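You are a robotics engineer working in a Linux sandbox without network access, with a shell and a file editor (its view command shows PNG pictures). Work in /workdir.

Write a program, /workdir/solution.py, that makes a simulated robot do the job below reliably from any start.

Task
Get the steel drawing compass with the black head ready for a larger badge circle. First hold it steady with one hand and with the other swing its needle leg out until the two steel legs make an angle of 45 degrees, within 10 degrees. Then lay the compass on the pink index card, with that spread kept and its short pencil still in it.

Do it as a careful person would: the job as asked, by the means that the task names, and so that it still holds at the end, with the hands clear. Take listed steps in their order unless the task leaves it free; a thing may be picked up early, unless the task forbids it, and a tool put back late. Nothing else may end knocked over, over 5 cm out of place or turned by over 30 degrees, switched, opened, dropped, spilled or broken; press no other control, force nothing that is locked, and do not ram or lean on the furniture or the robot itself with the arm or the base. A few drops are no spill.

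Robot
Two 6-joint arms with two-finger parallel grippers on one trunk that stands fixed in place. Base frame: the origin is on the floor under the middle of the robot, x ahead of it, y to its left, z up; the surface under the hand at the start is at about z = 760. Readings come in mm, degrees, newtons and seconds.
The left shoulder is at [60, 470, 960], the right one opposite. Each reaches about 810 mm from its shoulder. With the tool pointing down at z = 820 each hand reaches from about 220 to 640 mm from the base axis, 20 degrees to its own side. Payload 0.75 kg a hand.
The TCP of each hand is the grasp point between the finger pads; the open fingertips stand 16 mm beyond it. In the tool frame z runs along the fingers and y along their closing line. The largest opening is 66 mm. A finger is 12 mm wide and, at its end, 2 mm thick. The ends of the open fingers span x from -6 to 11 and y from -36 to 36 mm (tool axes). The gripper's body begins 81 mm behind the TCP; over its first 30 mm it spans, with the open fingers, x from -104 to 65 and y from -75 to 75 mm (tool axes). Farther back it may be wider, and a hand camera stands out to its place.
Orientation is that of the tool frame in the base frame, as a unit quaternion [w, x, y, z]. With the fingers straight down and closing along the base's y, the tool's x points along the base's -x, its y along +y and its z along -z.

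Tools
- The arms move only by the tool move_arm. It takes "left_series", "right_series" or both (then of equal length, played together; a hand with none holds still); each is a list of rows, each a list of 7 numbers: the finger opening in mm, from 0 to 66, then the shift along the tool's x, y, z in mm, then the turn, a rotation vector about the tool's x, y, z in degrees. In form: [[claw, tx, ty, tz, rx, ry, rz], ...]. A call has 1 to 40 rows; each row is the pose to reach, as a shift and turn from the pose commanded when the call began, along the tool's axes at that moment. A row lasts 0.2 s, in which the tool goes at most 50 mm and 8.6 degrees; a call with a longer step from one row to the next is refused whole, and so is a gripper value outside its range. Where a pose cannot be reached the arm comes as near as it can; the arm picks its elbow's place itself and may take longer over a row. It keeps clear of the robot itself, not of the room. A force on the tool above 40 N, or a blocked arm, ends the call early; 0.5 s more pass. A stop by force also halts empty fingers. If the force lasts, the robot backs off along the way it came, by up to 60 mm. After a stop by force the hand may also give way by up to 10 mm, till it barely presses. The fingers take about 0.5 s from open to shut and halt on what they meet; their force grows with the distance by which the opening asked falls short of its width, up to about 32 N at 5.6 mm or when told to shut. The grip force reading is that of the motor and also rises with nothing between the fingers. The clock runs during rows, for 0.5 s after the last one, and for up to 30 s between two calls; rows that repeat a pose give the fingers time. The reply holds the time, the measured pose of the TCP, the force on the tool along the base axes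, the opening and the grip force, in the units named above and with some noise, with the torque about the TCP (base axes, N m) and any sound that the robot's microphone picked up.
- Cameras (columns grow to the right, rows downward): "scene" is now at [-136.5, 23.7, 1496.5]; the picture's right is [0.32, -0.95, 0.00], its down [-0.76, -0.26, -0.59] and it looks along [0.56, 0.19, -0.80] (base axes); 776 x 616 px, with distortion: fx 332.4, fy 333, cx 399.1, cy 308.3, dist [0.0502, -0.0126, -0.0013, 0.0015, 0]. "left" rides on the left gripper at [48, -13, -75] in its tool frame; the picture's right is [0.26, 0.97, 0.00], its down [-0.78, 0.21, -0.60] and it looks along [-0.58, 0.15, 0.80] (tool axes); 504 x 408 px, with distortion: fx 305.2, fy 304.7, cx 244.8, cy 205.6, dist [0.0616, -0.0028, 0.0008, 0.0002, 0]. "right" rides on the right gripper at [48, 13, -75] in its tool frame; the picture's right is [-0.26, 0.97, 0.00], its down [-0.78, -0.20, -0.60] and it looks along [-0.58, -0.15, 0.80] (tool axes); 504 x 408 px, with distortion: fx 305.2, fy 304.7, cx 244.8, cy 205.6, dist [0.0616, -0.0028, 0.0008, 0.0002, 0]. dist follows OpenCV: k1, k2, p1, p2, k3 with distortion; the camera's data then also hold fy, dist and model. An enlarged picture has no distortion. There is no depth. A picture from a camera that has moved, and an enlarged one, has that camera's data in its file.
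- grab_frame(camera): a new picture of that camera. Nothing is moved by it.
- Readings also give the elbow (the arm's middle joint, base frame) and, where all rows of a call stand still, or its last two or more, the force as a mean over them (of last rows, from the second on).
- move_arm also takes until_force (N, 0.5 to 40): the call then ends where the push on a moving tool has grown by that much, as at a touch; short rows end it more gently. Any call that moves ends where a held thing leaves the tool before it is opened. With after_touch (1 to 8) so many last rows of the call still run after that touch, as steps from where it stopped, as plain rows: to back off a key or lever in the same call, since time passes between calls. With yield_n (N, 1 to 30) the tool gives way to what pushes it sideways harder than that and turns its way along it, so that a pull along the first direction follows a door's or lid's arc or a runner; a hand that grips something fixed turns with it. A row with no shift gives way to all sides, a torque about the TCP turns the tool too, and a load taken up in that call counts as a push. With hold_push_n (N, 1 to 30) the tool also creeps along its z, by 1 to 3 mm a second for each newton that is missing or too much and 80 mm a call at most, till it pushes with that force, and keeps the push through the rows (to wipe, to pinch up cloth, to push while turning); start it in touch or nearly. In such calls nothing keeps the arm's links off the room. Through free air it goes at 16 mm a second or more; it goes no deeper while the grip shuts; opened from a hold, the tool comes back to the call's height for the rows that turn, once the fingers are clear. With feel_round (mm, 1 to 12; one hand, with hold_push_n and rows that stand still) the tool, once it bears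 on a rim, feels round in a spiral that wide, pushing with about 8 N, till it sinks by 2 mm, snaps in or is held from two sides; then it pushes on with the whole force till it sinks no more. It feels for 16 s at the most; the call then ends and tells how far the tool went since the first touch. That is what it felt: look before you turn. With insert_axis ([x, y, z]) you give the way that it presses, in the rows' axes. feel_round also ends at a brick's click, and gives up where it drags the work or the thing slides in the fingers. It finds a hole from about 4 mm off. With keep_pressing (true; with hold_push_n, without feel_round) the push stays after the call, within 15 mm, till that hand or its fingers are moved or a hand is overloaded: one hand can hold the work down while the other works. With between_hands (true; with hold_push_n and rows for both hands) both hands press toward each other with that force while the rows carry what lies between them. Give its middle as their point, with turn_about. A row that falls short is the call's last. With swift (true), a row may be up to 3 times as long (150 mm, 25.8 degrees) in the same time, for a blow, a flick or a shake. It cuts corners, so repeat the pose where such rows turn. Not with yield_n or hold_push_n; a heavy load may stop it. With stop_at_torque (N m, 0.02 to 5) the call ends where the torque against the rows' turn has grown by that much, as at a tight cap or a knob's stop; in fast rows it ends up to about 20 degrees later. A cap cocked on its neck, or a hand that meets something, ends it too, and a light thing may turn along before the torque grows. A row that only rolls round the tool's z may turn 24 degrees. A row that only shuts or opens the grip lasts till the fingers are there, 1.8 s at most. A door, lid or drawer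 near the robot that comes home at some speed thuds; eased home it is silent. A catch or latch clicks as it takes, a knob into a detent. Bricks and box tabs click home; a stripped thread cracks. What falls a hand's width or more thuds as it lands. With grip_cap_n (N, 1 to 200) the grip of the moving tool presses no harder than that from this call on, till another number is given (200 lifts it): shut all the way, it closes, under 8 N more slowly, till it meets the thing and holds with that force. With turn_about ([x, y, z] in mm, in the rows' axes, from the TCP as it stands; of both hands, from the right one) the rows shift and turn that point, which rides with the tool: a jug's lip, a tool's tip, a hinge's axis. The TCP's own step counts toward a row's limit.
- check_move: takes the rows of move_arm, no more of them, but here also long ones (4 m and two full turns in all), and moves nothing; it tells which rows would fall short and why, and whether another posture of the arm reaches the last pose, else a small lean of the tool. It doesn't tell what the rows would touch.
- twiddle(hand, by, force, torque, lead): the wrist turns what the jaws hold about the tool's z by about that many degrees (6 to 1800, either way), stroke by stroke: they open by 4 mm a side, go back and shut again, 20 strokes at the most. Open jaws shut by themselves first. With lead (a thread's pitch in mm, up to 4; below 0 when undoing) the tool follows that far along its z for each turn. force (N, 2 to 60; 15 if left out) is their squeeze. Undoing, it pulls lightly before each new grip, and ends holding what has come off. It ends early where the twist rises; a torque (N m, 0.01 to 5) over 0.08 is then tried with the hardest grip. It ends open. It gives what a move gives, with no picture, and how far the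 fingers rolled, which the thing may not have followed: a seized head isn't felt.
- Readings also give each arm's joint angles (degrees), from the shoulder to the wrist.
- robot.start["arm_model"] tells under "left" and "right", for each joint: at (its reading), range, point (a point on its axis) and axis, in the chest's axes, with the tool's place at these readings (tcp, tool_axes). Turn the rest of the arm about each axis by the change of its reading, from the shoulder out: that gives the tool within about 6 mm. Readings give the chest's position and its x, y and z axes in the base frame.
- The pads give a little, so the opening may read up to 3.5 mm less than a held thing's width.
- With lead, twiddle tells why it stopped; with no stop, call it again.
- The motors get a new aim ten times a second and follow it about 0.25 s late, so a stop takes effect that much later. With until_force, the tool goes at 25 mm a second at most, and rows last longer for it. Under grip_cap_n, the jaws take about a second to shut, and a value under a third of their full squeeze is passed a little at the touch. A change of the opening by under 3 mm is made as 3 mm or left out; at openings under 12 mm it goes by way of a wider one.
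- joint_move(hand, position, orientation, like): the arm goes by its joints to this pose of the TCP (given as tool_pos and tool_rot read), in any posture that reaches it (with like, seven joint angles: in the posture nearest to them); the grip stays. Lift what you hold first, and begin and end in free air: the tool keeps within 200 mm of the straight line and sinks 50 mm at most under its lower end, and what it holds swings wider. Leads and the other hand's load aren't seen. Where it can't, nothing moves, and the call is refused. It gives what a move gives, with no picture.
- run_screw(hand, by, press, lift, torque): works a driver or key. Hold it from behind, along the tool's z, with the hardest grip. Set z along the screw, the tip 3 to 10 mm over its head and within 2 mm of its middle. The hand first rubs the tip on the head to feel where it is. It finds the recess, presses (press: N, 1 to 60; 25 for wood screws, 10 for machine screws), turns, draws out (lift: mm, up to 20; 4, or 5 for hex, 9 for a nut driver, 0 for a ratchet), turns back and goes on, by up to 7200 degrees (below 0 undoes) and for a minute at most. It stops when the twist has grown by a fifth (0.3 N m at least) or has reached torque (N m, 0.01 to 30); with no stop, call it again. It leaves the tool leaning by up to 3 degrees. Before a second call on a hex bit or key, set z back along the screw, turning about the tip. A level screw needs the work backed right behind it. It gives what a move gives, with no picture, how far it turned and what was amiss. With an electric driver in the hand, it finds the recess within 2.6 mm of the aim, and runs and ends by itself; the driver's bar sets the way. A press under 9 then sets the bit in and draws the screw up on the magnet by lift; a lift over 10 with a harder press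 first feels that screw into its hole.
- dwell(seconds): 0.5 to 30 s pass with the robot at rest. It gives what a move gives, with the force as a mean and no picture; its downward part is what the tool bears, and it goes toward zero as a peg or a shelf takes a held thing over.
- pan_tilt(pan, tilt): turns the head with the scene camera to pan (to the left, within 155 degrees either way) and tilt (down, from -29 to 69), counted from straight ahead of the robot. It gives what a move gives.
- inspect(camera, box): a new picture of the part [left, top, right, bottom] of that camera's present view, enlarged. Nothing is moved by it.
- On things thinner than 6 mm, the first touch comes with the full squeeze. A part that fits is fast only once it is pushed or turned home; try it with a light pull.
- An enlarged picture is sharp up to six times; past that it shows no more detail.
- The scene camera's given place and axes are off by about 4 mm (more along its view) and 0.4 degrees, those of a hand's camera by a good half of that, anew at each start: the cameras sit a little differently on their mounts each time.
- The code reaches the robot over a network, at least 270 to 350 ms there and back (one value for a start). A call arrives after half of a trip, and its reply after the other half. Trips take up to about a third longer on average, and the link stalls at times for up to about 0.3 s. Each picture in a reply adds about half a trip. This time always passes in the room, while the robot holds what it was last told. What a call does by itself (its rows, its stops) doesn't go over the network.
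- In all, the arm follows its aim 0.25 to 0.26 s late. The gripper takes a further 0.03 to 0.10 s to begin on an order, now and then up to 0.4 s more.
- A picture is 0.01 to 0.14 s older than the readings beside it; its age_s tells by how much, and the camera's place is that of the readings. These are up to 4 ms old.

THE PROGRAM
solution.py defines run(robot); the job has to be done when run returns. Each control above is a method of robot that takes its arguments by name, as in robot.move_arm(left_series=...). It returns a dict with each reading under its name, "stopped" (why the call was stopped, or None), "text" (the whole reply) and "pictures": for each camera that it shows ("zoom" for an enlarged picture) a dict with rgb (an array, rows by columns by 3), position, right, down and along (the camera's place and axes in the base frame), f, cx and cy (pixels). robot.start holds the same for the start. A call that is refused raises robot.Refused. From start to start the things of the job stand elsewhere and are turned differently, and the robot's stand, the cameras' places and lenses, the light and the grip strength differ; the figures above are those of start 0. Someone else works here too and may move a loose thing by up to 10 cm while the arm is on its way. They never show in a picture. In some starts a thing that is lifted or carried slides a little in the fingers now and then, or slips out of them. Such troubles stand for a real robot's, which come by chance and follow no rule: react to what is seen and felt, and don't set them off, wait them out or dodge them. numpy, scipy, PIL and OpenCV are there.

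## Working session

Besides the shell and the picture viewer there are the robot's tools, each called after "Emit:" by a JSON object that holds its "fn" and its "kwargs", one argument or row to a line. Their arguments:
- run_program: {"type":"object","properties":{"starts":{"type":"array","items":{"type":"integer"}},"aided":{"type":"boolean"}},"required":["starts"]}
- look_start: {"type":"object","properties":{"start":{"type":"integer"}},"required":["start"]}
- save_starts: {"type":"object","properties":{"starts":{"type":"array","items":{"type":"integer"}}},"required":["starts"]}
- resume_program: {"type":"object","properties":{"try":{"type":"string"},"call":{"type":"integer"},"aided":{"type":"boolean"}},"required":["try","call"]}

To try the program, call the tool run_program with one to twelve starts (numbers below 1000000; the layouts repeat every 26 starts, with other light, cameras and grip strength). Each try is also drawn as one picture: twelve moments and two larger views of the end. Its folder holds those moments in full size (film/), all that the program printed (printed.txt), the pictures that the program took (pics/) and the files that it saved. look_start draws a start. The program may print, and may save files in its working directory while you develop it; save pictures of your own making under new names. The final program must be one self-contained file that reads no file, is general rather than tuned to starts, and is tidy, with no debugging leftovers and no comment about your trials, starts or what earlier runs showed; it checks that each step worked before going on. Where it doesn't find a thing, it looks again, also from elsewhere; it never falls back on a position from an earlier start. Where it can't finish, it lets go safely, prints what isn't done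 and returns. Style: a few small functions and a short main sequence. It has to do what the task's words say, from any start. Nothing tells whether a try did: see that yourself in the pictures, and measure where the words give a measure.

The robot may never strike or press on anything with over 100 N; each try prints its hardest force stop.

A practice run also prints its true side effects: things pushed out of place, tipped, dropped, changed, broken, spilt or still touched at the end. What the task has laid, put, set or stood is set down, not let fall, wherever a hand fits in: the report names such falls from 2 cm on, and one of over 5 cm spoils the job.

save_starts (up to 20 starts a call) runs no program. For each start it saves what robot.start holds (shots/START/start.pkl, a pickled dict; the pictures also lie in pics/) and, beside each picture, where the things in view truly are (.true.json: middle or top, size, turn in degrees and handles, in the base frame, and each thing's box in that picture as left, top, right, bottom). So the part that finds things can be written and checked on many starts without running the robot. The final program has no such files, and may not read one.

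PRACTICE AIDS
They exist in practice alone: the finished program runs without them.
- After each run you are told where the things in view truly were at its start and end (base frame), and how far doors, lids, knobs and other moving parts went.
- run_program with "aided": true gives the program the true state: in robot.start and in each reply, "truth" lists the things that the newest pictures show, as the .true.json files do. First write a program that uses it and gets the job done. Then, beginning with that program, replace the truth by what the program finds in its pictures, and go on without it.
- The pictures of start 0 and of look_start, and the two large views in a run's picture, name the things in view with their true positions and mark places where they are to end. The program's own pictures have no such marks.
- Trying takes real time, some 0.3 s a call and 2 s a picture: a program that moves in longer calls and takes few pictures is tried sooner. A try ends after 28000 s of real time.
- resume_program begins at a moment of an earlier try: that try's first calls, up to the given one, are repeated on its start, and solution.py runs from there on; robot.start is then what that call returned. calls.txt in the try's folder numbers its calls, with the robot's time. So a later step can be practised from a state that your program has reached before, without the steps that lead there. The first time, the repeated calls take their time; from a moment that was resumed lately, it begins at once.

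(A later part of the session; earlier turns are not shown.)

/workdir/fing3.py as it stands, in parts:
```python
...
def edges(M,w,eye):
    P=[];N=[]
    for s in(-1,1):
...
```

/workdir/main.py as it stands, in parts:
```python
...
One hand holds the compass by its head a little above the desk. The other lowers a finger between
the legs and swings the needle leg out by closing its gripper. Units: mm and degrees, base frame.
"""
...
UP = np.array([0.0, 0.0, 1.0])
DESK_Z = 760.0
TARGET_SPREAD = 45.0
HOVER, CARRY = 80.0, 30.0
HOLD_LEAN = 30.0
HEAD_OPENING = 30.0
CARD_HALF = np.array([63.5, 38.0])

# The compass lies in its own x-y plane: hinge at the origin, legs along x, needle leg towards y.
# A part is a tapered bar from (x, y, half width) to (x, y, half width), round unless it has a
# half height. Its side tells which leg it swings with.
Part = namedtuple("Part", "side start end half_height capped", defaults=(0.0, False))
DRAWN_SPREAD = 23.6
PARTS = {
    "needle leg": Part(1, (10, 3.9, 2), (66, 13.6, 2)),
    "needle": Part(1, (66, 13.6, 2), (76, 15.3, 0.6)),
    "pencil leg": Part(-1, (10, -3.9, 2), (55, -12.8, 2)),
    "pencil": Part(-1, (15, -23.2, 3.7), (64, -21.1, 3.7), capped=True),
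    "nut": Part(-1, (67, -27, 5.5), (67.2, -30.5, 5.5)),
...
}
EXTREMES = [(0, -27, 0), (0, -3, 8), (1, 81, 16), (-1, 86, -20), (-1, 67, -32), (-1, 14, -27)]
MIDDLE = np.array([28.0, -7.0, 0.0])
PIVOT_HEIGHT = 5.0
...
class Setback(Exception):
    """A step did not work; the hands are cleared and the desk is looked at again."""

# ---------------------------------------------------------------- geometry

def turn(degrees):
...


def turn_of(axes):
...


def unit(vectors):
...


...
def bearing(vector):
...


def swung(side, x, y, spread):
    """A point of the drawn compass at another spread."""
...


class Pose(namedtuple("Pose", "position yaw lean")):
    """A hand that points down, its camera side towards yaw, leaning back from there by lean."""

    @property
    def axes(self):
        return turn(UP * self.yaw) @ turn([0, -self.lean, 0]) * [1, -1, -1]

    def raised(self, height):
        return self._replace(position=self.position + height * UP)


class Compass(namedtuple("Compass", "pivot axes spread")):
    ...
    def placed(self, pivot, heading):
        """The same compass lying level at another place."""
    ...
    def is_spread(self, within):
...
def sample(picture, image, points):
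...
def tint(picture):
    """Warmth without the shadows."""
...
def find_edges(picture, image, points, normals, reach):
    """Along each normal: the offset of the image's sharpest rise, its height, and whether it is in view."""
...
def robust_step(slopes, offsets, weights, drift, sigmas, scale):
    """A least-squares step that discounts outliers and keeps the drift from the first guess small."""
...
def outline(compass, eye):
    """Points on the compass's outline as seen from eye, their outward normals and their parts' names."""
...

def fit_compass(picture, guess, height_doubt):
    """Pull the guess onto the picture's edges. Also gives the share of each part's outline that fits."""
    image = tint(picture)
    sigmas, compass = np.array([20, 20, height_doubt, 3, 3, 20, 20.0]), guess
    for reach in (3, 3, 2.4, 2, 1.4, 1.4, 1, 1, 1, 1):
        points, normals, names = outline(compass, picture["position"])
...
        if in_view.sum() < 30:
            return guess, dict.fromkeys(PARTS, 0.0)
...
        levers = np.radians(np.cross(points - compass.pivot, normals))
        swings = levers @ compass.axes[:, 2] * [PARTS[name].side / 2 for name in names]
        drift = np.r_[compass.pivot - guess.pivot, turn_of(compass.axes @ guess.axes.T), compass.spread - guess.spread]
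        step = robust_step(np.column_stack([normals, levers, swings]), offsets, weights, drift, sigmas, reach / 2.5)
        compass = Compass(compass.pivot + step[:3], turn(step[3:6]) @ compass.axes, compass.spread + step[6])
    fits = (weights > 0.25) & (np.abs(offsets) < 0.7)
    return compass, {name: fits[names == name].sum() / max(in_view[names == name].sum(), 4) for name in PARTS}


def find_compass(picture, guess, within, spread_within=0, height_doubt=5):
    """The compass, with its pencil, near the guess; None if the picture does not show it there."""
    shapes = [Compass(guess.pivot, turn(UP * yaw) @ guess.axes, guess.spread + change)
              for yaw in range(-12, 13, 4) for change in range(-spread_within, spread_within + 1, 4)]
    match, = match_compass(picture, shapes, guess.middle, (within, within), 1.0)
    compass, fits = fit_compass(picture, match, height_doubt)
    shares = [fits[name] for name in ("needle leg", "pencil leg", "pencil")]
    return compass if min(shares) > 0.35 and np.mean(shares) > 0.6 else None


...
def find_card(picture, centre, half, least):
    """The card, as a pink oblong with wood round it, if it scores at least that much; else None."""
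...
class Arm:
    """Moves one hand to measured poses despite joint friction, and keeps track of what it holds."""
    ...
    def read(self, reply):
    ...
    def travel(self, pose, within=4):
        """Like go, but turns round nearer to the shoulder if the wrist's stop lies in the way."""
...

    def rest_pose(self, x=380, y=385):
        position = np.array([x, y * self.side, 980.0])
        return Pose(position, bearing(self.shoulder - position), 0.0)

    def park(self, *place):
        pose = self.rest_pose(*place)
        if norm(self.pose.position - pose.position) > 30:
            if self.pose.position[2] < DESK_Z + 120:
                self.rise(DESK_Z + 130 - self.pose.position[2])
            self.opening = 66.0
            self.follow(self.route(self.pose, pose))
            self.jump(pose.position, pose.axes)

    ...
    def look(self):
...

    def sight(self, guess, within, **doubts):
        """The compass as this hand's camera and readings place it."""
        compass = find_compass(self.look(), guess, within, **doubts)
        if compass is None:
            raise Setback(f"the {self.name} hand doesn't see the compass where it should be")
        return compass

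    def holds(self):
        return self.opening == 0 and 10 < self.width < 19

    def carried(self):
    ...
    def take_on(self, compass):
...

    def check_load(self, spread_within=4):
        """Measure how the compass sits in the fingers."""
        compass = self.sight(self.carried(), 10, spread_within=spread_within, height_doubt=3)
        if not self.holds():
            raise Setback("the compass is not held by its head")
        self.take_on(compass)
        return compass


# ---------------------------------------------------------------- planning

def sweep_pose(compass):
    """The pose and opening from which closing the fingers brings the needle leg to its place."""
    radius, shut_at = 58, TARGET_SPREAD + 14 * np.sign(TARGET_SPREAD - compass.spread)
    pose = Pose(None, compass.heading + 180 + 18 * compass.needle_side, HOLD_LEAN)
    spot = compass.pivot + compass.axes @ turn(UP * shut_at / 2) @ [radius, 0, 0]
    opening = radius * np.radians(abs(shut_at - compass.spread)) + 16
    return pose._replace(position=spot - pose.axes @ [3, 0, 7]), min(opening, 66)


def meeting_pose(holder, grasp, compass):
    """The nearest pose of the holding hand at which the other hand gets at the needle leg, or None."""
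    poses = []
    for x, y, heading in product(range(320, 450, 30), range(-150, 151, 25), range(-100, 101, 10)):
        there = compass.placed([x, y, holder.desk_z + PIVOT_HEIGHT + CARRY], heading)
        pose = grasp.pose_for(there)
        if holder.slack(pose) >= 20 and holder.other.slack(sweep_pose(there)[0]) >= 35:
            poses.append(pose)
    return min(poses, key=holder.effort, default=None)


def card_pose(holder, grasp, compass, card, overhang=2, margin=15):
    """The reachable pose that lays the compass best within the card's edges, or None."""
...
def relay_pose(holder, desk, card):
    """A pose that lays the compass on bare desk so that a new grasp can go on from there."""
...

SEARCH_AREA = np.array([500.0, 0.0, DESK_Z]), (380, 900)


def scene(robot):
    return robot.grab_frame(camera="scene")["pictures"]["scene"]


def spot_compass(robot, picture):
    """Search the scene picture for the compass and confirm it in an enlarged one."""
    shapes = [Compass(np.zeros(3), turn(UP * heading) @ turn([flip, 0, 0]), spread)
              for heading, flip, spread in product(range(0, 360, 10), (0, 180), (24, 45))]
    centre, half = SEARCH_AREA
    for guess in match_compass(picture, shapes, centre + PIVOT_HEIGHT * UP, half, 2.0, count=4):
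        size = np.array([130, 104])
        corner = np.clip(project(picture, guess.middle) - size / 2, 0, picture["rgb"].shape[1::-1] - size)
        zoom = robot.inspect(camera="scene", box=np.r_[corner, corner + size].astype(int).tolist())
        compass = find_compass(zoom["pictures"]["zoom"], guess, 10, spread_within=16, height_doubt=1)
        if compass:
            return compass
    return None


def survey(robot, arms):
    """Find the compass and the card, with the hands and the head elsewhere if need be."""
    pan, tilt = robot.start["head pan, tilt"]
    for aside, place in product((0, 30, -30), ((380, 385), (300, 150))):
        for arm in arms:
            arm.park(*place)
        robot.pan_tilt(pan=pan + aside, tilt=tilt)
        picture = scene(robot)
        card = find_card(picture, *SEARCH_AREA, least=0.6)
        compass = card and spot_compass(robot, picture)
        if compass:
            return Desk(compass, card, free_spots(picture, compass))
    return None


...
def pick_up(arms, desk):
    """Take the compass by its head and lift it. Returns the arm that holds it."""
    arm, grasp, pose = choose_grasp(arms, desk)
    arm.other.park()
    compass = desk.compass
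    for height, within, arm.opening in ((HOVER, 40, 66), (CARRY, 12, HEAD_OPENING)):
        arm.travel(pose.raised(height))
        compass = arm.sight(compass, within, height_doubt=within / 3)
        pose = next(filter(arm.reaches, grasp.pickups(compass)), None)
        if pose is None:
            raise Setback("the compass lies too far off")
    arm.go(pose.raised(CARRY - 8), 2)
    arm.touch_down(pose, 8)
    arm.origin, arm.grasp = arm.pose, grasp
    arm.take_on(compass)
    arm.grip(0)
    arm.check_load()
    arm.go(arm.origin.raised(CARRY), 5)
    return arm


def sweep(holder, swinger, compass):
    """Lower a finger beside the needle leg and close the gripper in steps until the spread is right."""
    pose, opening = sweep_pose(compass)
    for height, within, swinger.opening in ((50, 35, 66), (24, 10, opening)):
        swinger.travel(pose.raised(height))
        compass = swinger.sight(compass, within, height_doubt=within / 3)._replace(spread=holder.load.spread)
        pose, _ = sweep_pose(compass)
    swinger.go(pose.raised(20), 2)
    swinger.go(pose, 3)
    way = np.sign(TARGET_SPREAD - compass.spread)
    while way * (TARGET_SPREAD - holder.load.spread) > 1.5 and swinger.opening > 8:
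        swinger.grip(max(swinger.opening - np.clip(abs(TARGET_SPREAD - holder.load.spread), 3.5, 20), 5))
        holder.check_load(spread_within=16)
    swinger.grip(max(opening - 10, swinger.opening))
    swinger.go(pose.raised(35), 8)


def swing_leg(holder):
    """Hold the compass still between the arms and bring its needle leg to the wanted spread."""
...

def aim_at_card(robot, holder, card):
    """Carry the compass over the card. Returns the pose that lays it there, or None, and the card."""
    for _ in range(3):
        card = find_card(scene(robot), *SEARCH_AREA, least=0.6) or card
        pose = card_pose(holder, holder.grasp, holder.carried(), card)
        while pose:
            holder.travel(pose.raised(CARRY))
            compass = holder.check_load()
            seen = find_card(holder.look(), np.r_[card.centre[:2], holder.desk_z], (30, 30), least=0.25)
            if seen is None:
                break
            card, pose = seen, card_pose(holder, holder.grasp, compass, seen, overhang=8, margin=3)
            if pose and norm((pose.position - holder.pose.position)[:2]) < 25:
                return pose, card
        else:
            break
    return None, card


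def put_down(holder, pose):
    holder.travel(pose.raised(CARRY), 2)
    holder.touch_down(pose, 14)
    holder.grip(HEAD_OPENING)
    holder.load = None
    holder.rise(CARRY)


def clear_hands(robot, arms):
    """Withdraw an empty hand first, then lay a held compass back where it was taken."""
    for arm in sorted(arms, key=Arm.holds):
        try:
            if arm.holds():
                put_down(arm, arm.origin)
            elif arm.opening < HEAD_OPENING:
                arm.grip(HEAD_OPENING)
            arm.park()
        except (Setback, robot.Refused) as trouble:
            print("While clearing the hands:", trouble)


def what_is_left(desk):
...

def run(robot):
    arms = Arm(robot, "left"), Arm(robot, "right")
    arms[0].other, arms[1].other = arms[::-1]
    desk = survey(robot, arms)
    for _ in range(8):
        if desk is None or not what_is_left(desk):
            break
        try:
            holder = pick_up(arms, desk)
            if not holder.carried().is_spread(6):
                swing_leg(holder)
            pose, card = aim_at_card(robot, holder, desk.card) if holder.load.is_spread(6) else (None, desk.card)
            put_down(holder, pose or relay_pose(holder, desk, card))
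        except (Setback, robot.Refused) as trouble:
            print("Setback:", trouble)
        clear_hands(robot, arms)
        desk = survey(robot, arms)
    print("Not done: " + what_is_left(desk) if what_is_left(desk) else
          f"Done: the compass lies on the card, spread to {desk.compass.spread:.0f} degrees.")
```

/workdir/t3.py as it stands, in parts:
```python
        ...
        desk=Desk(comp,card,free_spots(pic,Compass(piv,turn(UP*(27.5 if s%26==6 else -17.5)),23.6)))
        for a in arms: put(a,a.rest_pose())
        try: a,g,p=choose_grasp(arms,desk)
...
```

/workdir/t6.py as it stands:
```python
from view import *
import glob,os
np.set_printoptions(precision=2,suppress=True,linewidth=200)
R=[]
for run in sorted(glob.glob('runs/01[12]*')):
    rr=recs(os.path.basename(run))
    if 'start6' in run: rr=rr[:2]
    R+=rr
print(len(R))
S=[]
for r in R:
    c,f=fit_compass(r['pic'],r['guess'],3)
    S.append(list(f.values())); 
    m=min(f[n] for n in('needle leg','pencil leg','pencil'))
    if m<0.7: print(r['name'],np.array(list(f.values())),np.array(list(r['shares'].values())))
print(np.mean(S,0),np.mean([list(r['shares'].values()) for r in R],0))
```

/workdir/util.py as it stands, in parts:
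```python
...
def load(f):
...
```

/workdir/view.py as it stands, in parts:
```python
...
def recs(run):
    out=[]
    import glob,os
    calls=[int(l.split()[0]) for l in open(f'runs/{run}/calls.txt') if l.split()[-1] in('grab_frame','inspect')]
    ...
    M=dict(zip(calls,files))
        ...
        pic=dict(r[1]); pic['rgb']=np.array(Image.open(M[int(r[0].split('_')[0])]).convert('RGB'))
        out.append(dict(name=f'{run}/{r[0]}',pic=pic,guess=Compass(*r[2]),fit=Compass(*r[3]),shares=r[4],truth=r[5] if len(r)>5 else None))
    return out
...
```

```bash
cd /workdir && python - <<'E'
s=open('main.py').read()
a=s.index('def fit_compass'); b=s.index('def find_compass')
s=s[:a]+'''def fit_compass(picture, guess, height_doubt):
    """Pull the guess onto the picture's edges. Also gives the share of each part's outline that fits."""
    image, compass = tint(picture), guess
    sigmas = np.array([20, 20, height_doubt, 3, 3, 20, 20, 0.5])
    glare = 0.0  # how much wider the bright parts look than they are
    for reach in (3, 3, 2.4, 2, 1.4, 1.4, 1, 1, 1, 1):
        points, normals, names = outline(compass, picture["position"])
        sides = np.array([PARTS[name].side for name in names])
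        points += glare * np.abs(sides)[:, None] * normals
        offsets, rises, in_view = find_edges(picture, image, points, normals, reach)
        if in_view.sum() < 30:
            return guess, dict.fromkeys(PARTS, 0.0)
        ground = np.percentile(np.nan_to_num(sample(picture, image, (points + 3 * normals)[None, in_view])), 70)
        weights = np.clip(rises / (0.35 * max(ground, 0.1)), 0, 1) ** 2 * in_view
        levers = np.radians(np.cross(points - compass.pivot, normals))
        slopes = np.column_stack([normals, levers, levers @ compass.axes[:, 2] * sides / 2, np.abs(sides)])
        drift = np.r_[compass.pivot - guess.pivot, turn_of(compass.axes @ guess.axes.T),
                      compass.spread - guess.spread, glare]
        step = robust_step(slopes, offsets, weights, drift, sigmas, reach / 2.5)
        compass = Compass(compass.pivot + step[:3], turn(step[3:6]) @ compass.axes, compass.spread + step[6])
        glare += step[7]
    fits = (weights > 0.25) & (np.abs(offsets) < 0.7)
    return compass, {name: fits[names == name].sum() / max(in_view[names == name].sum(), 4) for name in PARTS}


'''+s[b:]
open('main.py','w').write(s)
E
python t6.py
cat > bundle.py <<'E'
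from view import *
import glob,os,main
np.set_printoptions(precision=2,suppress=True,linewidth=200)
R=[]
for run in sorted(glob.glob('runs/01[12]*')):
    rr=recs(os.path.basename(run))
    if 'start6' in run: rr=rr[:2]
    R+=[r for r in rr if np.mean([r['shares'][n] for n in('needle leg','pencil leg','pencil')])>0.5]
for r in R: r['im']=tint(r['pic']); r['c']=fit_compass(r['pic'],r['guess'],3)[0]; r['g']=np.zeros(2)
N=list(PARTS); P0=np.array([[*PARTS[n].start,0,*PARTS[n].end,0] for n in N],float); P=P0.copy()
def bars(compass):
    for (name,part),p in zip(PARTS.items(),CUR):
        part=part._replace(start=tuple(p[:3]),end=tuple(p[4:7]))
        start,end=(compass.pivot+compass.axes@(swung(part.side,q[0],q[1],compass.spread)+[0,0,q[3]]) for q in(p[:4],p[4:]))
        yield name,part,start,end,np.cross(compass.axes[:,2],unit(end-start))
main.bars=bars
free=[(i,j) for i in range(len(N)) for j in (1,2,3,5,6,7)]+[(N.index('pencil'),0),(N.index('stem'),0),(N.index('nut'),0),(N.index('nut'),4)]
def ol(c,eye,Pp):
    global CUR; CUR=Pp
    # fixed counts
    return outline(c,eye)
import builtins
main.int=lambda v: builtins.int(round(float(v)/2)*2) if True else 0
for it in range(8):
    nP=len(free); H=np.zeros((nP,nP)); b=np.zeros(nP); keep=[]; res=[]
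    for r in R:
        c=r['c']; pic=r['pic']; pts,nor,names=ol(c,pic['position'],P)
        sides=np.array([PARTS[n].side for n in names]); G=np.column_stack([abs(sides),1-abs(sides)])
        q=pts+(G@r['g'])[:,None]*nor
        o,ri,iv=find_edges(pic,r['im'],q,nor,1.4)
        ground=np.percentile(np.nan_to_num(sample(pic,r['im'],(q+3*nor)[None,iv])),70)
        w=np.clip(ri/(0.35*max(ground,.1)),0,1)**2*iv/(1+(o/0.4)**2)/0.4**2
        lev=np.radians(np.cross(pts-c.pivot,nor))
        A=np.column_stack([nor,lev,lev@c.axes[:,2]*sides/2,G]); B=np.zeros((len(pts),nP))
        for k,(i,j) in enumerate(free):
            Q=P.copy(); Q[i,j]+=0.001; p2=ol(c,pic['position'],Q)[0]
            if len(p2)==len(pts): B[:,k]=((p2-pts)*nor).sum(1)/0.001
        zoom='zoom' in r['name']
        sig=np.array([50,50,3 if zoom else 10,4,4,50,50,.5,.5])
        drift=np.r_[0,0,c.pivot[2]-(765 if zoom else r['guess'].pivot[2]),turn_of(c.axes@c.placed(c.pivot,c.heading).axes.T)[:2],0,0,r['g']]
        Haa=A.T*w@A+np.diag(sig**-2.); Hab=A.T*w@B; ba=A.T*w@o-drift/sig**2
        K=np.linalg.inv(Haa); H+=B.T*w@B-Hab.T@K@Hab; b+=B.T*w@o-Hab.T@K@ba
        keep.append((K,Hab,ba)); res+=list(o[w>1])
    d0=np.array([P[f]-P0[f] for f in free]); s=np.array([.3 if f[0]>4 else 1 for f in free])
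    dp=np.linalg.solve(H/20+np.diag(s**-2.),b/20-d0/s**2)
    for f,d in zip(free,dp): P[f]+=d
    for r,(K,Hab,ba) in zip(R,keep):
        st=K@(ba-Hab@dp); c=r['c']; r['c']=Compass(c.pivot+st[:3],turn(st[3:6])@c.axes,c.spread+st[6]); r['g']=r['g']+st[7:]
    print(it,len(res),np.std(res))
for n,p in zip(N,P): print(n,p)
for r in R:
    t=r['truth']; c=r['c']
    print(r['name'],c.pivot,np.degrees((turn(-UP*c.heading)@c.axes[:,2])[:2]),round(c.spread,1),t and t['now'],r['g'])
E
time python bundle.py
```

```text
101
011_start2/114_right [1.   0.   0.83 0.59 0.   0.43 0.9  0.72] [0.98 0.   0.75 0.71 0.   0.14 0.8  0.89]
012_start11/108_right [0.95 0.   0.84 0.69 0.   0.21 0.9  1.  ] [1.   0.   0.84 0.66 0.   0.14 0.7  0.78]
012_start11/117_right [0.92 0.   0.89 0.46 0.   1.   0.88 0.67] [0.97 0.   0.9  0.54 0.   0.5  0.6  0.89]
012_start17/107_zoom [0.02 0.25 0.14 0.38 0.   0.   0.   0.44] [0.05 0.42 0.17 0.45 0.   0.   0.   0.22]
012_start20/007_zoom [1.   1.   0.97 0.69 0.88 0.71 0.9  0.72] [1.   1.   0.97 0.88 0.62 0.57 1.   0.78]
012_start20/013_left [1.   1.   0.5  0.79 0.5  1.   1.   0.56] [1.   0.92 0.5  0.74 0.5  0.86 1.   1.  ]
012_start20/017_left [1.   0.   0.53 0.79 0.62 1.   1.   0.56] [0.98 0.   0.5  0.88 0.62 0.86 1.   1.  ]
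012_start20/090_zoom [1.   0.92 0.42 0.52 1.   0.43 0.5  1.  ] [1.   0.83 0.64 0.81 0.62 0.79 0.75 0.72]
012_start20/094_right [1.   1.   0.64 0.71 0.75 0.71 1.   0.78] [1.   1.   1.   0.93 1.   0.86 1.   0.78]
012_start20/115_right [1.   0.   0.88 0.57 0.   0.5  0.9  0.5 ] [1.   0.   0.88 0.86 0.   0.43 0.7  1.  ]
[0.98 0.41 0.93 0.88 0.48 0.52 0.79 0.55] [0.97 0.42 0.84 0.83 0.38 0.43 0.77 0.79]
0 14009 0.3401991001344041
1 15028 0.2407208113813254
2 15198 0.2165222187172988
3 15210 0.20448169055235638
4 15216 0.2005835957107589
5 15203 0.19778396620960195
6 15225 0.19819481884648157
7 15216 0.19651598796493025
needle leg [10.    4.24  2.36  0.45 66.   13.95  1.75  0.05]
needle [66.   13.84  1.86 -0.09 76.   15.77  1.08 -0.29]
pencil leg [ 10.    -4.76   2.41   0.2   55.   -12.67   2.28  -0.16]
pencil [ 15.75 -23.77   4.03   0.5   64.   -20.58   4.04  -0.51]
nut [ 67.51 -26.94   5.31   0.14  67.8  -30.42   5.13   0.21]
head [-3.5  -0.15  7.68 -0.05  9.   -0.31  8.09  0.01]
shoulder [-9.5   0.05  3.39 -0.03 -3.5  -0.11  7.93  0.01]
stem [-25.53   0.42   1.62  -0.   -12.     0.1    1.68   0.  ]
011_start2/007_zoom [382.85  81.13 764.54] [0.14 1.14] 23.6 None [0.01 0.08]
011_start2/014_left [381.97  81.96 761.19] [-3.15  5.38] 23.6 None [0.53 0.31]
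011_start2/017_left [382.72  82.1  763.52] [-4.11 -0.15] 23.5 None [0.24 0.31]
011_start2/028_left [384.33  81.73 766.33] [0.16 0.07] 23.7 None [0.03 0.2 ]
011_start2/034_left [349.07 -76.2  794.01] [-0.2  -2.83] 23.4 None [-0.02 -0.2 ]
011_start2/041_right [347.86 -76.44 793.2 ] [-1.05  0.19] 22.7 None [-0.16 -0.24]
011_start2/044_right [349.2  -76.71 794.78] [ 1.31 -1.42] 23.4 None [-0.25  0.29]
011_start2/051_left [349.37 -76.13 795.1 ] [ 1.06 -3.8 ] 29.8 None [-0.12 -0.15]
011_start2/054_left [349.57 -75.85 794.39] [ 1.11 -2.62] 41.4 None [-0.12 -0.17]
011_start2/057_left [349.91 -75.63 794.89] [ 1.25 -3.17] 43.6 None [-0.11 -0.25]
011_start2/060_left [349.9  -75.56 794.35] [ 1.11 -2.24] 45.1 None [-0.11 -0.22]
011_start2/064_left [349.67 -75.74 794.51] [ 1.29 -2.31] 45.0 None [-0.07 -0.18]
011_start2/091_zoom [402.72  62.16 763.36] [2.4  5.25] 43.8 None [0.18 0.35]
011_start2/096_right [398.86  57.86 758.81] [-4.51  3.77] 43.9 None [0.3  0.27]
011_start2/100_right [400.43  56.42 761.69] [-0.83  1.66] 44.1 None [0.15 0.27]
011_start2/107_right [401.63  57.76 762.97] [0.07 1.64] 44.5 None [0.04 0.26]
011_start2/114_right [ 444.58 -113.73  800.58] [3.62 0.54] 44.4 None [-0.09 -0.22]
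011_start2/137_zoom [ 437.6  -109.13  765.85] [ 1.06 -4.82] 42.6 None [-0.19 -0.12]
012_start11/007_zoom [390.57 132.9  766.01] [1.19 0.75] 23.5 23.6 [-0.12  0.21]
012_start11/011_left [387.66 140.75 759.44] [-3.33 -2.42] 23.5 23.6 [ 0.41 -0.1 ]
012_start11/014_left [390.34 139.58 761.19] [-3.16 -2.81] 23.7 23.6 [ 0.2  -0.03]
012_start11/026_left [391.11 139.73 761.49] [-3.95 -2.91] 23.2 23.6 [ 0.05 -0.01]
012_start11/034_left [ 349.46 -102.13  797.35] [-1.52 -6.62] 24.0 23.6 [ 0.02 -0.46]
012_start11/038_right [ 343.4  -111.06  809.19] [ 0.16 -0.69] 23.4 23.6 [-0.   -0.09]
012_start11/042_right [ 344.8  -109.94  811.32] [ 0.89 -2.56] 23.4 23.6 [-0.04  0.16]
012_start11/049_left [ 349.51 -102.16  798.08] [-0.95 -6.25] 34.3 33.1 [-0.04 -0.49]
012_start11/052_left [ 349.9  -101.9   798.02] [-0.77 -5.49] 42.6 41.1 [-0.06 -0.47]
012_start11/055_left [ 350.18 -101.53  797.61] [-1.13 -5.3 ] 44.0 42.6 [-0.07 -0.49]
012_start11/058_left [ 350.4  -101.3   797.69] [-0.79 -5.06] 45.1 43.6 [-0.06 -0.51]
012_start11/062_left [ 349.37 -101.78  798.57] [-0.15 -5.4 ] 45.1 43.5 [-0.03 -0.51]
012_start11/089_zoom [389.58  70.03 763.43] [2.8  5.93] 43.0 43.0 [0.01 0.16]
012_start11/093_right [381.34  56.49 757.42] [-4.62 -0.26] 43.1 43.0 [0.43 0.  ]
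012_start11/096_right [385.87  56.11 760.01] [3.94 3.81] 44.2 43.0 [ 0.28 -0.04]
012_start11/108_right [387.26  58.66 760.83] [ 0.92 -1.14] 43.9 43.0 [0.09 0.16]
012_start11/117_right [308.02 -83.25 788.59] [6.29 2.01] 44.4 43.0 [-0.21 -0.46]
012_start11/136_zoom [313.51 -80.9  766.99] [1.55 0.29] 44.1 43.0 [-0.04 -0.06]
012_start13/007_zoom [441.68  28.34 765.5 ] [-0.04  1.67] 24.1 23.6 [0.18 0.34]
012_start13/015_right [428.98  39.23 762.42] [-3.52  1.61] 23.2 23.6 [ 0.46 -0.12]
012_start13/019_right [428.95  36.32 760.94] [-0.55  6.21] 23.9 23.6 [0.27 0.11]
012_start13/032_right [430.84  37.54 763.  ] [-0.41  3.12] 23.8 23.6 [0.13 0.02]
012_start13/036_right [380.38  76.59 796.07] [-0.92  2.15] 23.5 23.6 [ 0.03 -0.18]
012_start13/043_left [386.78  72.03 788.91] [-4.2   1.17] 23.1 23.6 [ 0.07 -0.13]
012_start13/047_left [386.99  71.92 789.69] [-0.22 -0.78] 24.4 23.6 [ 0.02 -0.48]
012_start13/053_right [379.28  77.04 797.09] [0.7  1.38] 30.5 30.3 [-0.06 -0.17]
012_start13/056_right [378.2   77.56 797.01] [1.05 2.15] 39.9 39.1 [-0.09 -0.2 ]
012_start13/059_right [377.88  77.76 797.03] [0.56 1.9 ] 42.9 42.1 [-0.08 -0.27]
012_start13/063_right [377.93  77.78 797.04] [0.49 2.04] 43.0 42.1 [-0.04 -0.26]
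012_start13/072_right [ 363.35 -219.68  794.9 ] [3.18 3.52] 43.3 42.1 [-0.15 -0.33]
012_start13/094_zoom [ 374.22 -223.48  770.18] [3.01 0.06] 42.4 42.1 [0.07 0.09]
012_start17/007_zoom [389.48 180.14 766.29] [-0.49  0.65] 23.5 23.6 [0.   0.21]
012_start17/015_left [381.81 185.26 759.61] [-3.71  3.34] 23.3 23.6 [ 0.52 -0.03]
012_start17/022_zoom [389.51 180.12 766.32] [-0.42  0.63] 23.5 23.6 [0.  0.2]
012_start17/026_left [381.82 185.47 759.21] [-4.17  3.23] 23.2 23.6 [0.53 0.01]
012_start17/029_left [385.31 187.76 764.84] [-2.44 -4.88] 23.8 23.6 [ 0.22 -0.15]
012_start17/043_left [385.6  183.5  763.61] [-1.88 -0.74] 23.6 23.6 [ 0.09 -0.09]
012_start17/048_left [ 353.71 -101.41  796.62] [-1.25 -2.  ] 23.8 23.6 [ 0.06 -0.15]
012_start17/052_right [ 350.17 -108.55  800.39] [1.69 1.71] 23.9 23.6 [0.04 0.13]
012_start17/056_right [ 351.85 -107.77  802.25] [-0.58 -1.35] 23.7 23.6 [-0.09  0.25]
012_start17/062_left [ 353.81 -101.48  796.71] [-0.66 -2.37] 27.9 27.4 [ 0.02 -0.11]
012_start17/065_left [ 354.41 -101.29  796.76] [-0.5  -2.98] 39.1 38.0 [-0.03 -0.26]
012_start17/068_left [ 355.45 -100.66  796.87] [-0.58 -3.67] 41.5 40.4 [-0.03 -0.34]
012_start17/071_left [ 355.49 -100.68  796.2 ] [ 0.4  -3.12] 43.6 42.4 [-0.03 -0.31]
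012_start17/075_left [ 354.14 -101.39  796.54] [ 0.88 -3.07] 43.4 42.2 [ 0.01 -0.28]
012_start17/086_left [273.65  -1.41 796.48] [ 2.28 -1.97] 42.4 41.4 [-0.23 -0.39]
012_start17/108_zoom [266.51   0.28 769.19] [-1.82 -2.94] 40.2 41.2 [-0.35 -0.5 ]
012_start20/007_zoom [434.27  86.03 765.38] [2.33 4.29] 24.2 23.6 [0.29 0.26]
012_start20/013_left [429.17  71.07 762.55] [-7.13  0.11] 23.6 23.6 [ 0.62 -0.13]
012_start20/017_left [427.61  72.59 763.8 ] [-6.29 -2.58] 23.4 23.6 [0.44 0.  ]
012_start20/026_left [427.03  72.03 763.68] [-1.97  2.97] 23.7 23.6 [0.35 0.17]
012_start20/031_left [ 351.52 -102.88  796.82] [-1.61 -1.14] 23.7 23.6 [ 0.   -0.29]
012_start20/036_right [ 356.44 -100.09  800.05] [-0.18 -2.19] 23.5 23.6 [0.   0.04]
012_start20/040_right [ 358.52 -100.65  803.78] [ 2.45 -5.  ] 24.0 23.6 [-0.14 -0.14]
012_start20/047_left [ 351.33 -102.68  795.51] [-2.57  0.04] 34.2 33.7 [-0.07 -0.25]
012_start20/050_left [ 352.31 -102.18  795.14] [-2.06  0.33] 38.9 38.2 [-0.11 -0.25]
012_start20/053_left [ 353.04 -101.53  795.28] [-1.92 -0.32] 41.9 41.0 [-0.11 -0.28]
012_start20/056_left [ 353.14 -101.38  794.66] [-1.7   0.79] 42.9 42.2 [-0.12 -0.28]
012_start20/059_left [ 352.73 -101.55  794.21] [0.07 0.69] 45.1 44.2 [-0.12 -0.33]
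012_start20/063_left [ 351.33 -102.52  794.26] [0.5 0.9] 44.8 44.0 [-0.12 -0.31]
012_start20/090_zoom [441.15  56.05 761.71] [3.46 5.71] 43.6 43.4 [0.26 0.24]
012_start20/094_right [436.35  42.12 759.8 ] [-4.66  5.68] 43.9 43.4 [0.46 0.44]
012_start20/097_right [437.24  44.15 763.26] [0.94 3.61] 44.4 43.4 [0.39 0.31]
012_start20/108_right [439.38  44.83 764.32] [-1.33  0.91] 44.6 43.4 [0.13 0.4 ]
012_start20/115_right [ 349.08 -120.11  795.01] [-1.9   1.47] 44.0 43.4 [-0.05 -0.3 ]
012_start20/136_zoom [ 342.05 -116.26  762.57] [-2.75 -1.37] 47.1 43.4 [-0.16 -0.33]
012_start6/008_zoom [499.86 681.88 764.1 ] [1.57 2.3 ] 23.8 23.6 [0.09 0.14]
012_start6/012_left [497.9  674.66 763.29] [-4.39 -1.33] 23.5 23.6 [ 0.39 -0.27]
012_start8/007_zoom [439.01  85.97 764.93] [ 0.05 -0.19] 23.7 23.6 [0.09 0.22]
012_start8/013_left [435.81  93.54 758.76] [-1.7   2.52] 23.4 23.6 [0.51 0.07]
012_start8/016_left [438.99  93.2  761.81] [-1.44 -2.96] 23.7 23.6 [0.21 0.07]
012_start8/027_left [442.97  95.73 762.63] [-1.11 -3.58] 23.7 23.6 [0.05 0.01]
012_start8/032_left [350.54 -47.99 792.41] [-1.14 -4.81] 23.8 23.6 [-0.01 -0.22]
012_start8/036_right [343.32 -61.68 799.23] [-0.68 -0.93] 24.1 23.6 [-0.14 -0.39]
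012_start8/040_right [343.04 -61.4  798.2 ] [-1.75 -0.67] 23.7 23.6 [-0.06 -0.03]
012_start8/049_left [350.66 -48.16 792.12] [ 0.16 -4.01] 31.0 30.1 [-0.13 -0.24]
012_start8/052_left [350.67 -48.   792.12] [-1.18 -3.67] 43.6 42.3 [-0.13 -0.33]
012_start8/055_left [351.05 -47.71 791.94] [-0.89 -3.4 ] 44.3 43.0 [-0.12 -0.29]
012_start8/059_left [350.48 -48.22 792.46] [-0.61 -3.87] 44.3 43.0 [-0.09 -0.34]
012_start8/069_left [320.87  58.35 797.38] [-0.45 -3.55] 44.3 42.7 [-0.14 -0.1 ]
012_start8/075_left [368.26  -1.52 798.11] [ 0.15 -4.49] 44.6 42.7 [-0.27 -0.33]
012_start8/098_zoom [360.11   3.13 769.39] [-1.13 -2.39] 42.1 42.7 [-0.28 -0.18]
real	1m1.441s
user	0m58.644s
sys	0m0.325s
```

```bash
cd /workdir && awk '/== put_down/{c++} c==2' runs/012_start11/log.txt | head -32 | cut -c1-200; cat runs/012_start11/printed.txt; sed -n 438,452p main.py
```

```text
== put_down call 119 t 169.6
    120 171.2 mr [328.8 -91.3 806.7] q [44 43 78 26 76 50] F [-14 -13   1] w 15.0  
    121 172.2 mr [328.6 -89.  809.3] q [44 44 77 27 77 50] F [-14 -13   2] w 15.0  
  go right [328.  -89.7 809. ] yaw 163.9 lean 30.0 err [0.6 0.7 0.3] lag [ 0.1 -0.2  0.3  0.5  0.5  0.1] [-0.3 -2.8 -0.8 -0.1 -0.2 -0.1]
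    122 173.2 mr [326.8 -88.4 793.6] q [44 45 78 27 75 49] F [4 2 3] w 15.0  
    123 174.2 mr [326.6 -88.5 791.1] q [44 45 78 27 74 49] F [4 3 5] w 15.0  
    124 175.2 mr [325.5 -89.2 788.5] q [44 46 78 27 74 49] F [-1 -1  5] w 15.0  
    125 176.2 mr [325.6 -89.4 786.8] q [44 46 78 27 74 49] F [-2 -3  5] w 15.0  
    126 177.2 mr [325.7 -89.4 786. ] q [44 46 78 27 74 48] F [ 0 -2  6] w 15.0  
    127 178.2 mr [325.7 -89.3 786. ] q [44 46 78 27 74 48] F [-2 -3  9] w 15.0  
    128 179.3 mr [325.7 -89.1 786. ] q [44 46 78 28 74 48] F [-3 -5 13] w 15.0  
  TOUCH right [328.  -89.7 779. ] yaw 163.9 lean 30.0 err [-2.3  0.6  7. ]
    129 180.3 mr [325.8 -89.5 783.9] q [44 46 78 27 74 48] F [-6 -8 10] w 29.7  
    130 181.5 mr [326.5 -89.3 817.1] q [44 43 77 27 78 50] F [-4 -2 -8] w 30.0  
== clear_hands call 130 t 181.5
    131 182.9 mr [327.7 -88.3 890.3] q [44 36 74 26 87 54] F [ 0 -2 -8] w 30.0  
    132 187.7 mr [ 378.1 -385.4  986.4] q [ 15  -4 109   0  74   0] F [14  4  3] w 66.0  
    133 188.8 jr [ 379.7 -385.4  981. ] q [ 15  -3 109   0  74   0] F [1 0 8] w 66.0  
== survey call 133 t 188.8
      TRUTH [310.0, -84.0, 768.0] [-0.04, -0.04, 1.0] 43.0 [[261.0, -91.0, 765.0]]
  CARD 135_scene Card(centre=array([287., -54., 760.]), yaw=np.float64(174.5))
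      TRUTH [310.0, -84.0, 768.0] [-0.04, -0.04, 1.0] 43.0 [[261.0, -91.0, 765.0]]
  FIT 136_zoom piv [315.4 -81.3 765.2] h 165.2 up [2.8 1.2] s 43.1 | 0.98 0.75 0.89 0.69 0.50 1.00 1.00 1.00 | match d [-0.9  0.7 -0.2]
  FIND [-0.9 -3.5  0.2] guess piv [316.4 -77.8 765. ] h 170.0 up [0. 0.] s 45.0
END 136 190.1
Done: the compass lies on the card, spread to 43 degrees.
        for aim in aims:
            (here, here_axes), (there, there_axes) = self.tool_at(path[-1]), self.tool_at(aim)
            count = int(max(norm(there - here) / 40, norm(turn_of(here_axes.T @ there_axes)) / 7.5)) + 1
            path += list(np.linspace(path[-1], aim, count + 1)[1:])
        for first in range(1, len(path), 23):
            here, here_axes = self.tool_at(self.aim)
            rows = [np.r_[self.opening, (there - here) @ here_axes, turn_of(here_axes.T @ there_axes)].tolist()
                    for there, there_axes in map(self.tool_at, path[first:first + 23])]
            reply = self.robot.move_arm(**{self.name + "_series": rows})
            self.read(reply)
            self.aim = path[first + len(rows) - 1]
            if reply["stopped"] or "out of reach" in reply["text"]:
                self.aim = self.joints
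                self.jump(self.pose.position, self.axes)
                raise Setback(f"the {self.name} hand stopped short: {reply['stopped'] or 'out of reach'}")
```

```bash
cd /workdir && cp main.py main_v1.py && python - <<'E'
s=open('main.py').read()
def rep(a,b):
    global s
    assert s.count(a)==1,(s.count(a),a)
    s=s.replace(a,b)
def between(a,b,new):
    global s
    i=s.index(a); j=s.index(b,i) if b else len(s)
    s=s[:i]+new+s[j:]
between('DRAWN_SPREAD = 23.6','EXTREMES','''DRAWN_SPREAD = 20.0
PARTS = {
    "needle leg": Part(1, (10, 4.2, 2.3), (66, 13.9, 1.8)),
    "needle": Part(1, (66, 13.9, 1.8), (76, 15.7, 1.1)),
    "pencil leg": Part(-1, (10, -4.7, 2.4), (55, -12.7, 2.3)),
    "pencil": Part(-1, (15.7, -23.8, 4), (64, -20.6, 4), capped=True),
    "nut": Part(-1, (67.5, -27, 5.3), (67.8, -30.4, 5.2)),
    "head": Part(0, (-3.5, 0, 7.8), (9, 0, 8), 4.0),
    "shoulder": Part(0, (-9.5, 0, 3.4), (-3.5, 0, 7.8), 4.0),
    "stem": Part(0, (-25.5, 0, 1.7), (-12, 0, 1.7), capped=True),
}
''')
rep("min(shares) > 0.35 and np.mean(shares) > 0.6","min(shares) > 0.3 and np.mean(shares) > 0.6")
rep("(0, 180), (24, 45))]","(0, 180), (20, 45))]")
between('    def sight(self','    def holds','''    def sight_from(self, pose, opening, guess, within):
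        """The compass as this hand's camera and readings place it, seen from the pose or from higher up."""
        self.opening = opening
        for height in (0, 20):
            self.travel(pose.raised(height))
            compass = find_compass(self.look(), guess, within, height_doubt=within / 3)
            if compass:
                return compass
        raise Setback(f"the {self.name} hand doesn't see the compass where it should be")

''')
between('    def check_load','# ------','''    def check_load(self, spread_within=4):
        """Measure how the compass sits in the fingers."""
        compass = find_compass(self.look(), self.carried(), 10, spread_within, height_doubt=3)
        if compass is None or not self.holds():
            raise Setback(f"the {self.name} hand doesn't hold the compass as it should")
        self.take_on(compass)
        return compass


''')
between('def sweep_pose','def meeting_pose','''def sweep_pose(compass):
    """The pose and opening from which closing the fingers brings the needle leg to its place."""
    shut_at = TARGET_SPREAD + 12 * np.sign(TARGET_SPREAD - compass.spread)
    now, then = (swung(*PUSH_POINT, spread) for spread in (compass.spread, shut_at))
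    pose = Pose(None, compass.heading + 180 + 18 * compass.needle_side, HOLD_LEAN)
    pose = pose._replace(position=compass.pivot + compass.axes @ then - pose.axes @ [3, 0, 7])
    return pose, min(2 * norm(then - now) + 16, 66)


''')
rep('MIDDLE = np.array','PUSH_POINT = (1, 56.7, 12.2)\nMIDDLE = np.array')
rep('''    def park(self, *place):
        pose = self.rest_pose(*place)
''','''    def park(self, place=REST_PLACES[0]):
        position = np.multiply(place, [1, self.side, 1])
        pose = Pose(position, bearing(self.shoulder - position), 0.0)
''')
between('    def rest_pose','    def park','')
rep('CARD_HALF = np.array([63.5, 38.0])\n','''CARD_HALF = np.array([63.5, 38.0])
SEARCH_AREA = np.array([500.0, 0.0, DESK_Z]), (380, 900)
REST_PLACES = (380.0, 385.0, 980.0), (300.0, 150.0, 980.0)
ATTEMPTS = 8
''')
rep('''SEARCH_AREA = np.array([500.0, 0.0, DESK_Z]), (380, 900)


def scene''','def scene')
rep('''    for aside, place in product((0, 30, -30), ((380, 385), (300, 150))):
        for arm in arms:
            arm.park(*place)
''','''    for aside, place in product((0, 30, -30), REST_PLACES):
        clear_hands(robot, arms, place)
''')
rep('''    for height, within, arm.opening in ((HOVER, 40, 66), (CARRY, 12, HEAD_OPENING)):
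        arm.travel(pose.raised(height))
        compass = arm.sight(compass, within, height_doubt=within / 3)
''','''    for height, opening, within in ((HOVER, 66, 40), (CARRY, HEAD_OPENING, 12)):
        compass = arm.sight_from(pose.raised(height), opening, compass, within)
''')
rep('''    for height, within, swinger.opening in ((50, 35, 66), (24, 10, opening)):
        swinger.travel(pose.raised(height))
        compass = swinger.sight(compass, within, height_doubt=within / 3)._replace(spread=holder.load.spread)
''','''    for height, width, within in ((50, 66, 35), (24, opening, 10)):
        compass = swinger.sight_from(pose.raised(height), width, compass, within)._replace(spread=compass.spread)
''')
between('def aim_at_card','def put_down','''def aim_at_card(robot, holder, card):
    """Carry the compass over the card. Returns the pose that lays it there, or None, and the card."""
    seen = None
    for _ in range(6):
        card = seen or find_card(scene(robot), *SEARCH_AREA, least=0.6) or card
        limits = dict(overhang=8, margin=3) if seen else dict(overhang=2, margin=15)
        pose = card_pose(holder, holder.grasp, holder.carried(), card, **limits)
        if pose is None or seen and norm((pose.position - holder.pose.position)[:2]) < 25:
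            return pose, card
        holder.travel(pose.raised(CARRY))
        holder.check_load()
        seen = find_card(holder.look(), np.r_[card.centre[:2], holder.desk_z], (30, 30), least=0.25)
    return None, card


''')
rep("def clear_hands(robot, arms):","def clear_hands(robot, arms, place):")
rep("            arm.park()\n        except","            arm.park(place)\n        except")
between('def run(robot)',None,'''def handle_compass(robot, arms, desk):
    """One hold of the compass: take it, swing its leg, and lay it on the card or where a new hold can go on."""
    holder = pick_up(arms, desk)
    if not holder.load.is_spread(6):
        swing_leg(holder)
    pose, card = aim_at_card(robot, holder, desk.card) if holder.load.is_spread(6) else (None, desk.card)
    put_down(holder, pose or relay_pose(holder, desk, card))


def run(robot):
    arms = Arm(robot, "left"), Arm(robot, "right")
    arms[0].other, arms[1].other = arms[::-1]
    desk = survey(robot, arms)
    for _ in range(ATTEMPTS):
        if desk is None or not what_is_left(desk):
            break
        try:
            handle_compass(robot, arms, desk)
        except (Setback, robot.Refused) as trouble:
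            print("Setback:", trouble)
        desk = survey(robot, arms)
    if what_is_left(desk):
        print("Not done:", what_is_left(desk))
    else:
        print(f"Done: the compass lies on the card, spread to {desk.compass.spread:.0f} degrees.")
''')
open('main.py','w').write(s)
t=open('t3.py').read()
t=t.replace("23.6","20").replace("a.rest_pose()","Pose(np.array([380,385*a.side,980.]),bearing(a.shoulder-[380,385*a.side,980.]),0.)")
open('t3.py','w').write(t)
v=open('view.py').read()
v=v.replace("out.append(dict(","old=run<'013'\n        r=list(r)\n        if old: r[2]=(*r[2][:2],r[2][2]-3.6); r[3]=(*r[3][:2],r[3][2]-3.6)\n        out.append(dict(")
open('view.py','w').write(v)
E
python t6.py; python t3.py 0 1 2 6 8 | cut -c1-220; cat main.py dbg.py > solution.py
```

```text
101
012_start17/107_zoom [0.02 0.17 0.17 0.33 0.   0.   0.   0.44] [0.05 0.42 0.17 0.45 0.   0.   0.   0.22]
012_start20/090_zoom [1.   1.   0.69 0.6  1.   0.57 0.5  0.83] [1.   0.83 0.64 0.81 0.62 0.79 0.75 0.72]
[0.99 0.42 0.98 0.95 0.55 0.53 0.79 0.79] [0.97 0.42 0.84 0.83 0.38 0.43 0.77 0.79]
0 card [331. -35.] 73 | l 0,30 sl59 meet (345, -96, -40)(via) card (365, -10, -122) oh -2 sl 62 0.8
1 card [396. -72.] 89 | l 0,30 sl38 meet (345, -96, -40)(via) card (422, -38, -107) oh -2 sl 28 0.8
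2 card [417. -80.] 149 | l 0,30 sl38 meet (345, -96, -40) card (399, -44, -43) oh -1 sl 22 0.8
6 card [679. 430.] 44 | l 7,30 sl14 meet (345, -96, -40) card (636, 425, 28) oh -2 sl 57 0.8
8 card [316.  15.] 136 | l 0,30 sl63 meet (345, -96, -40)(via) card (312, 60, -68) oh 1 sl 17 0.9
```

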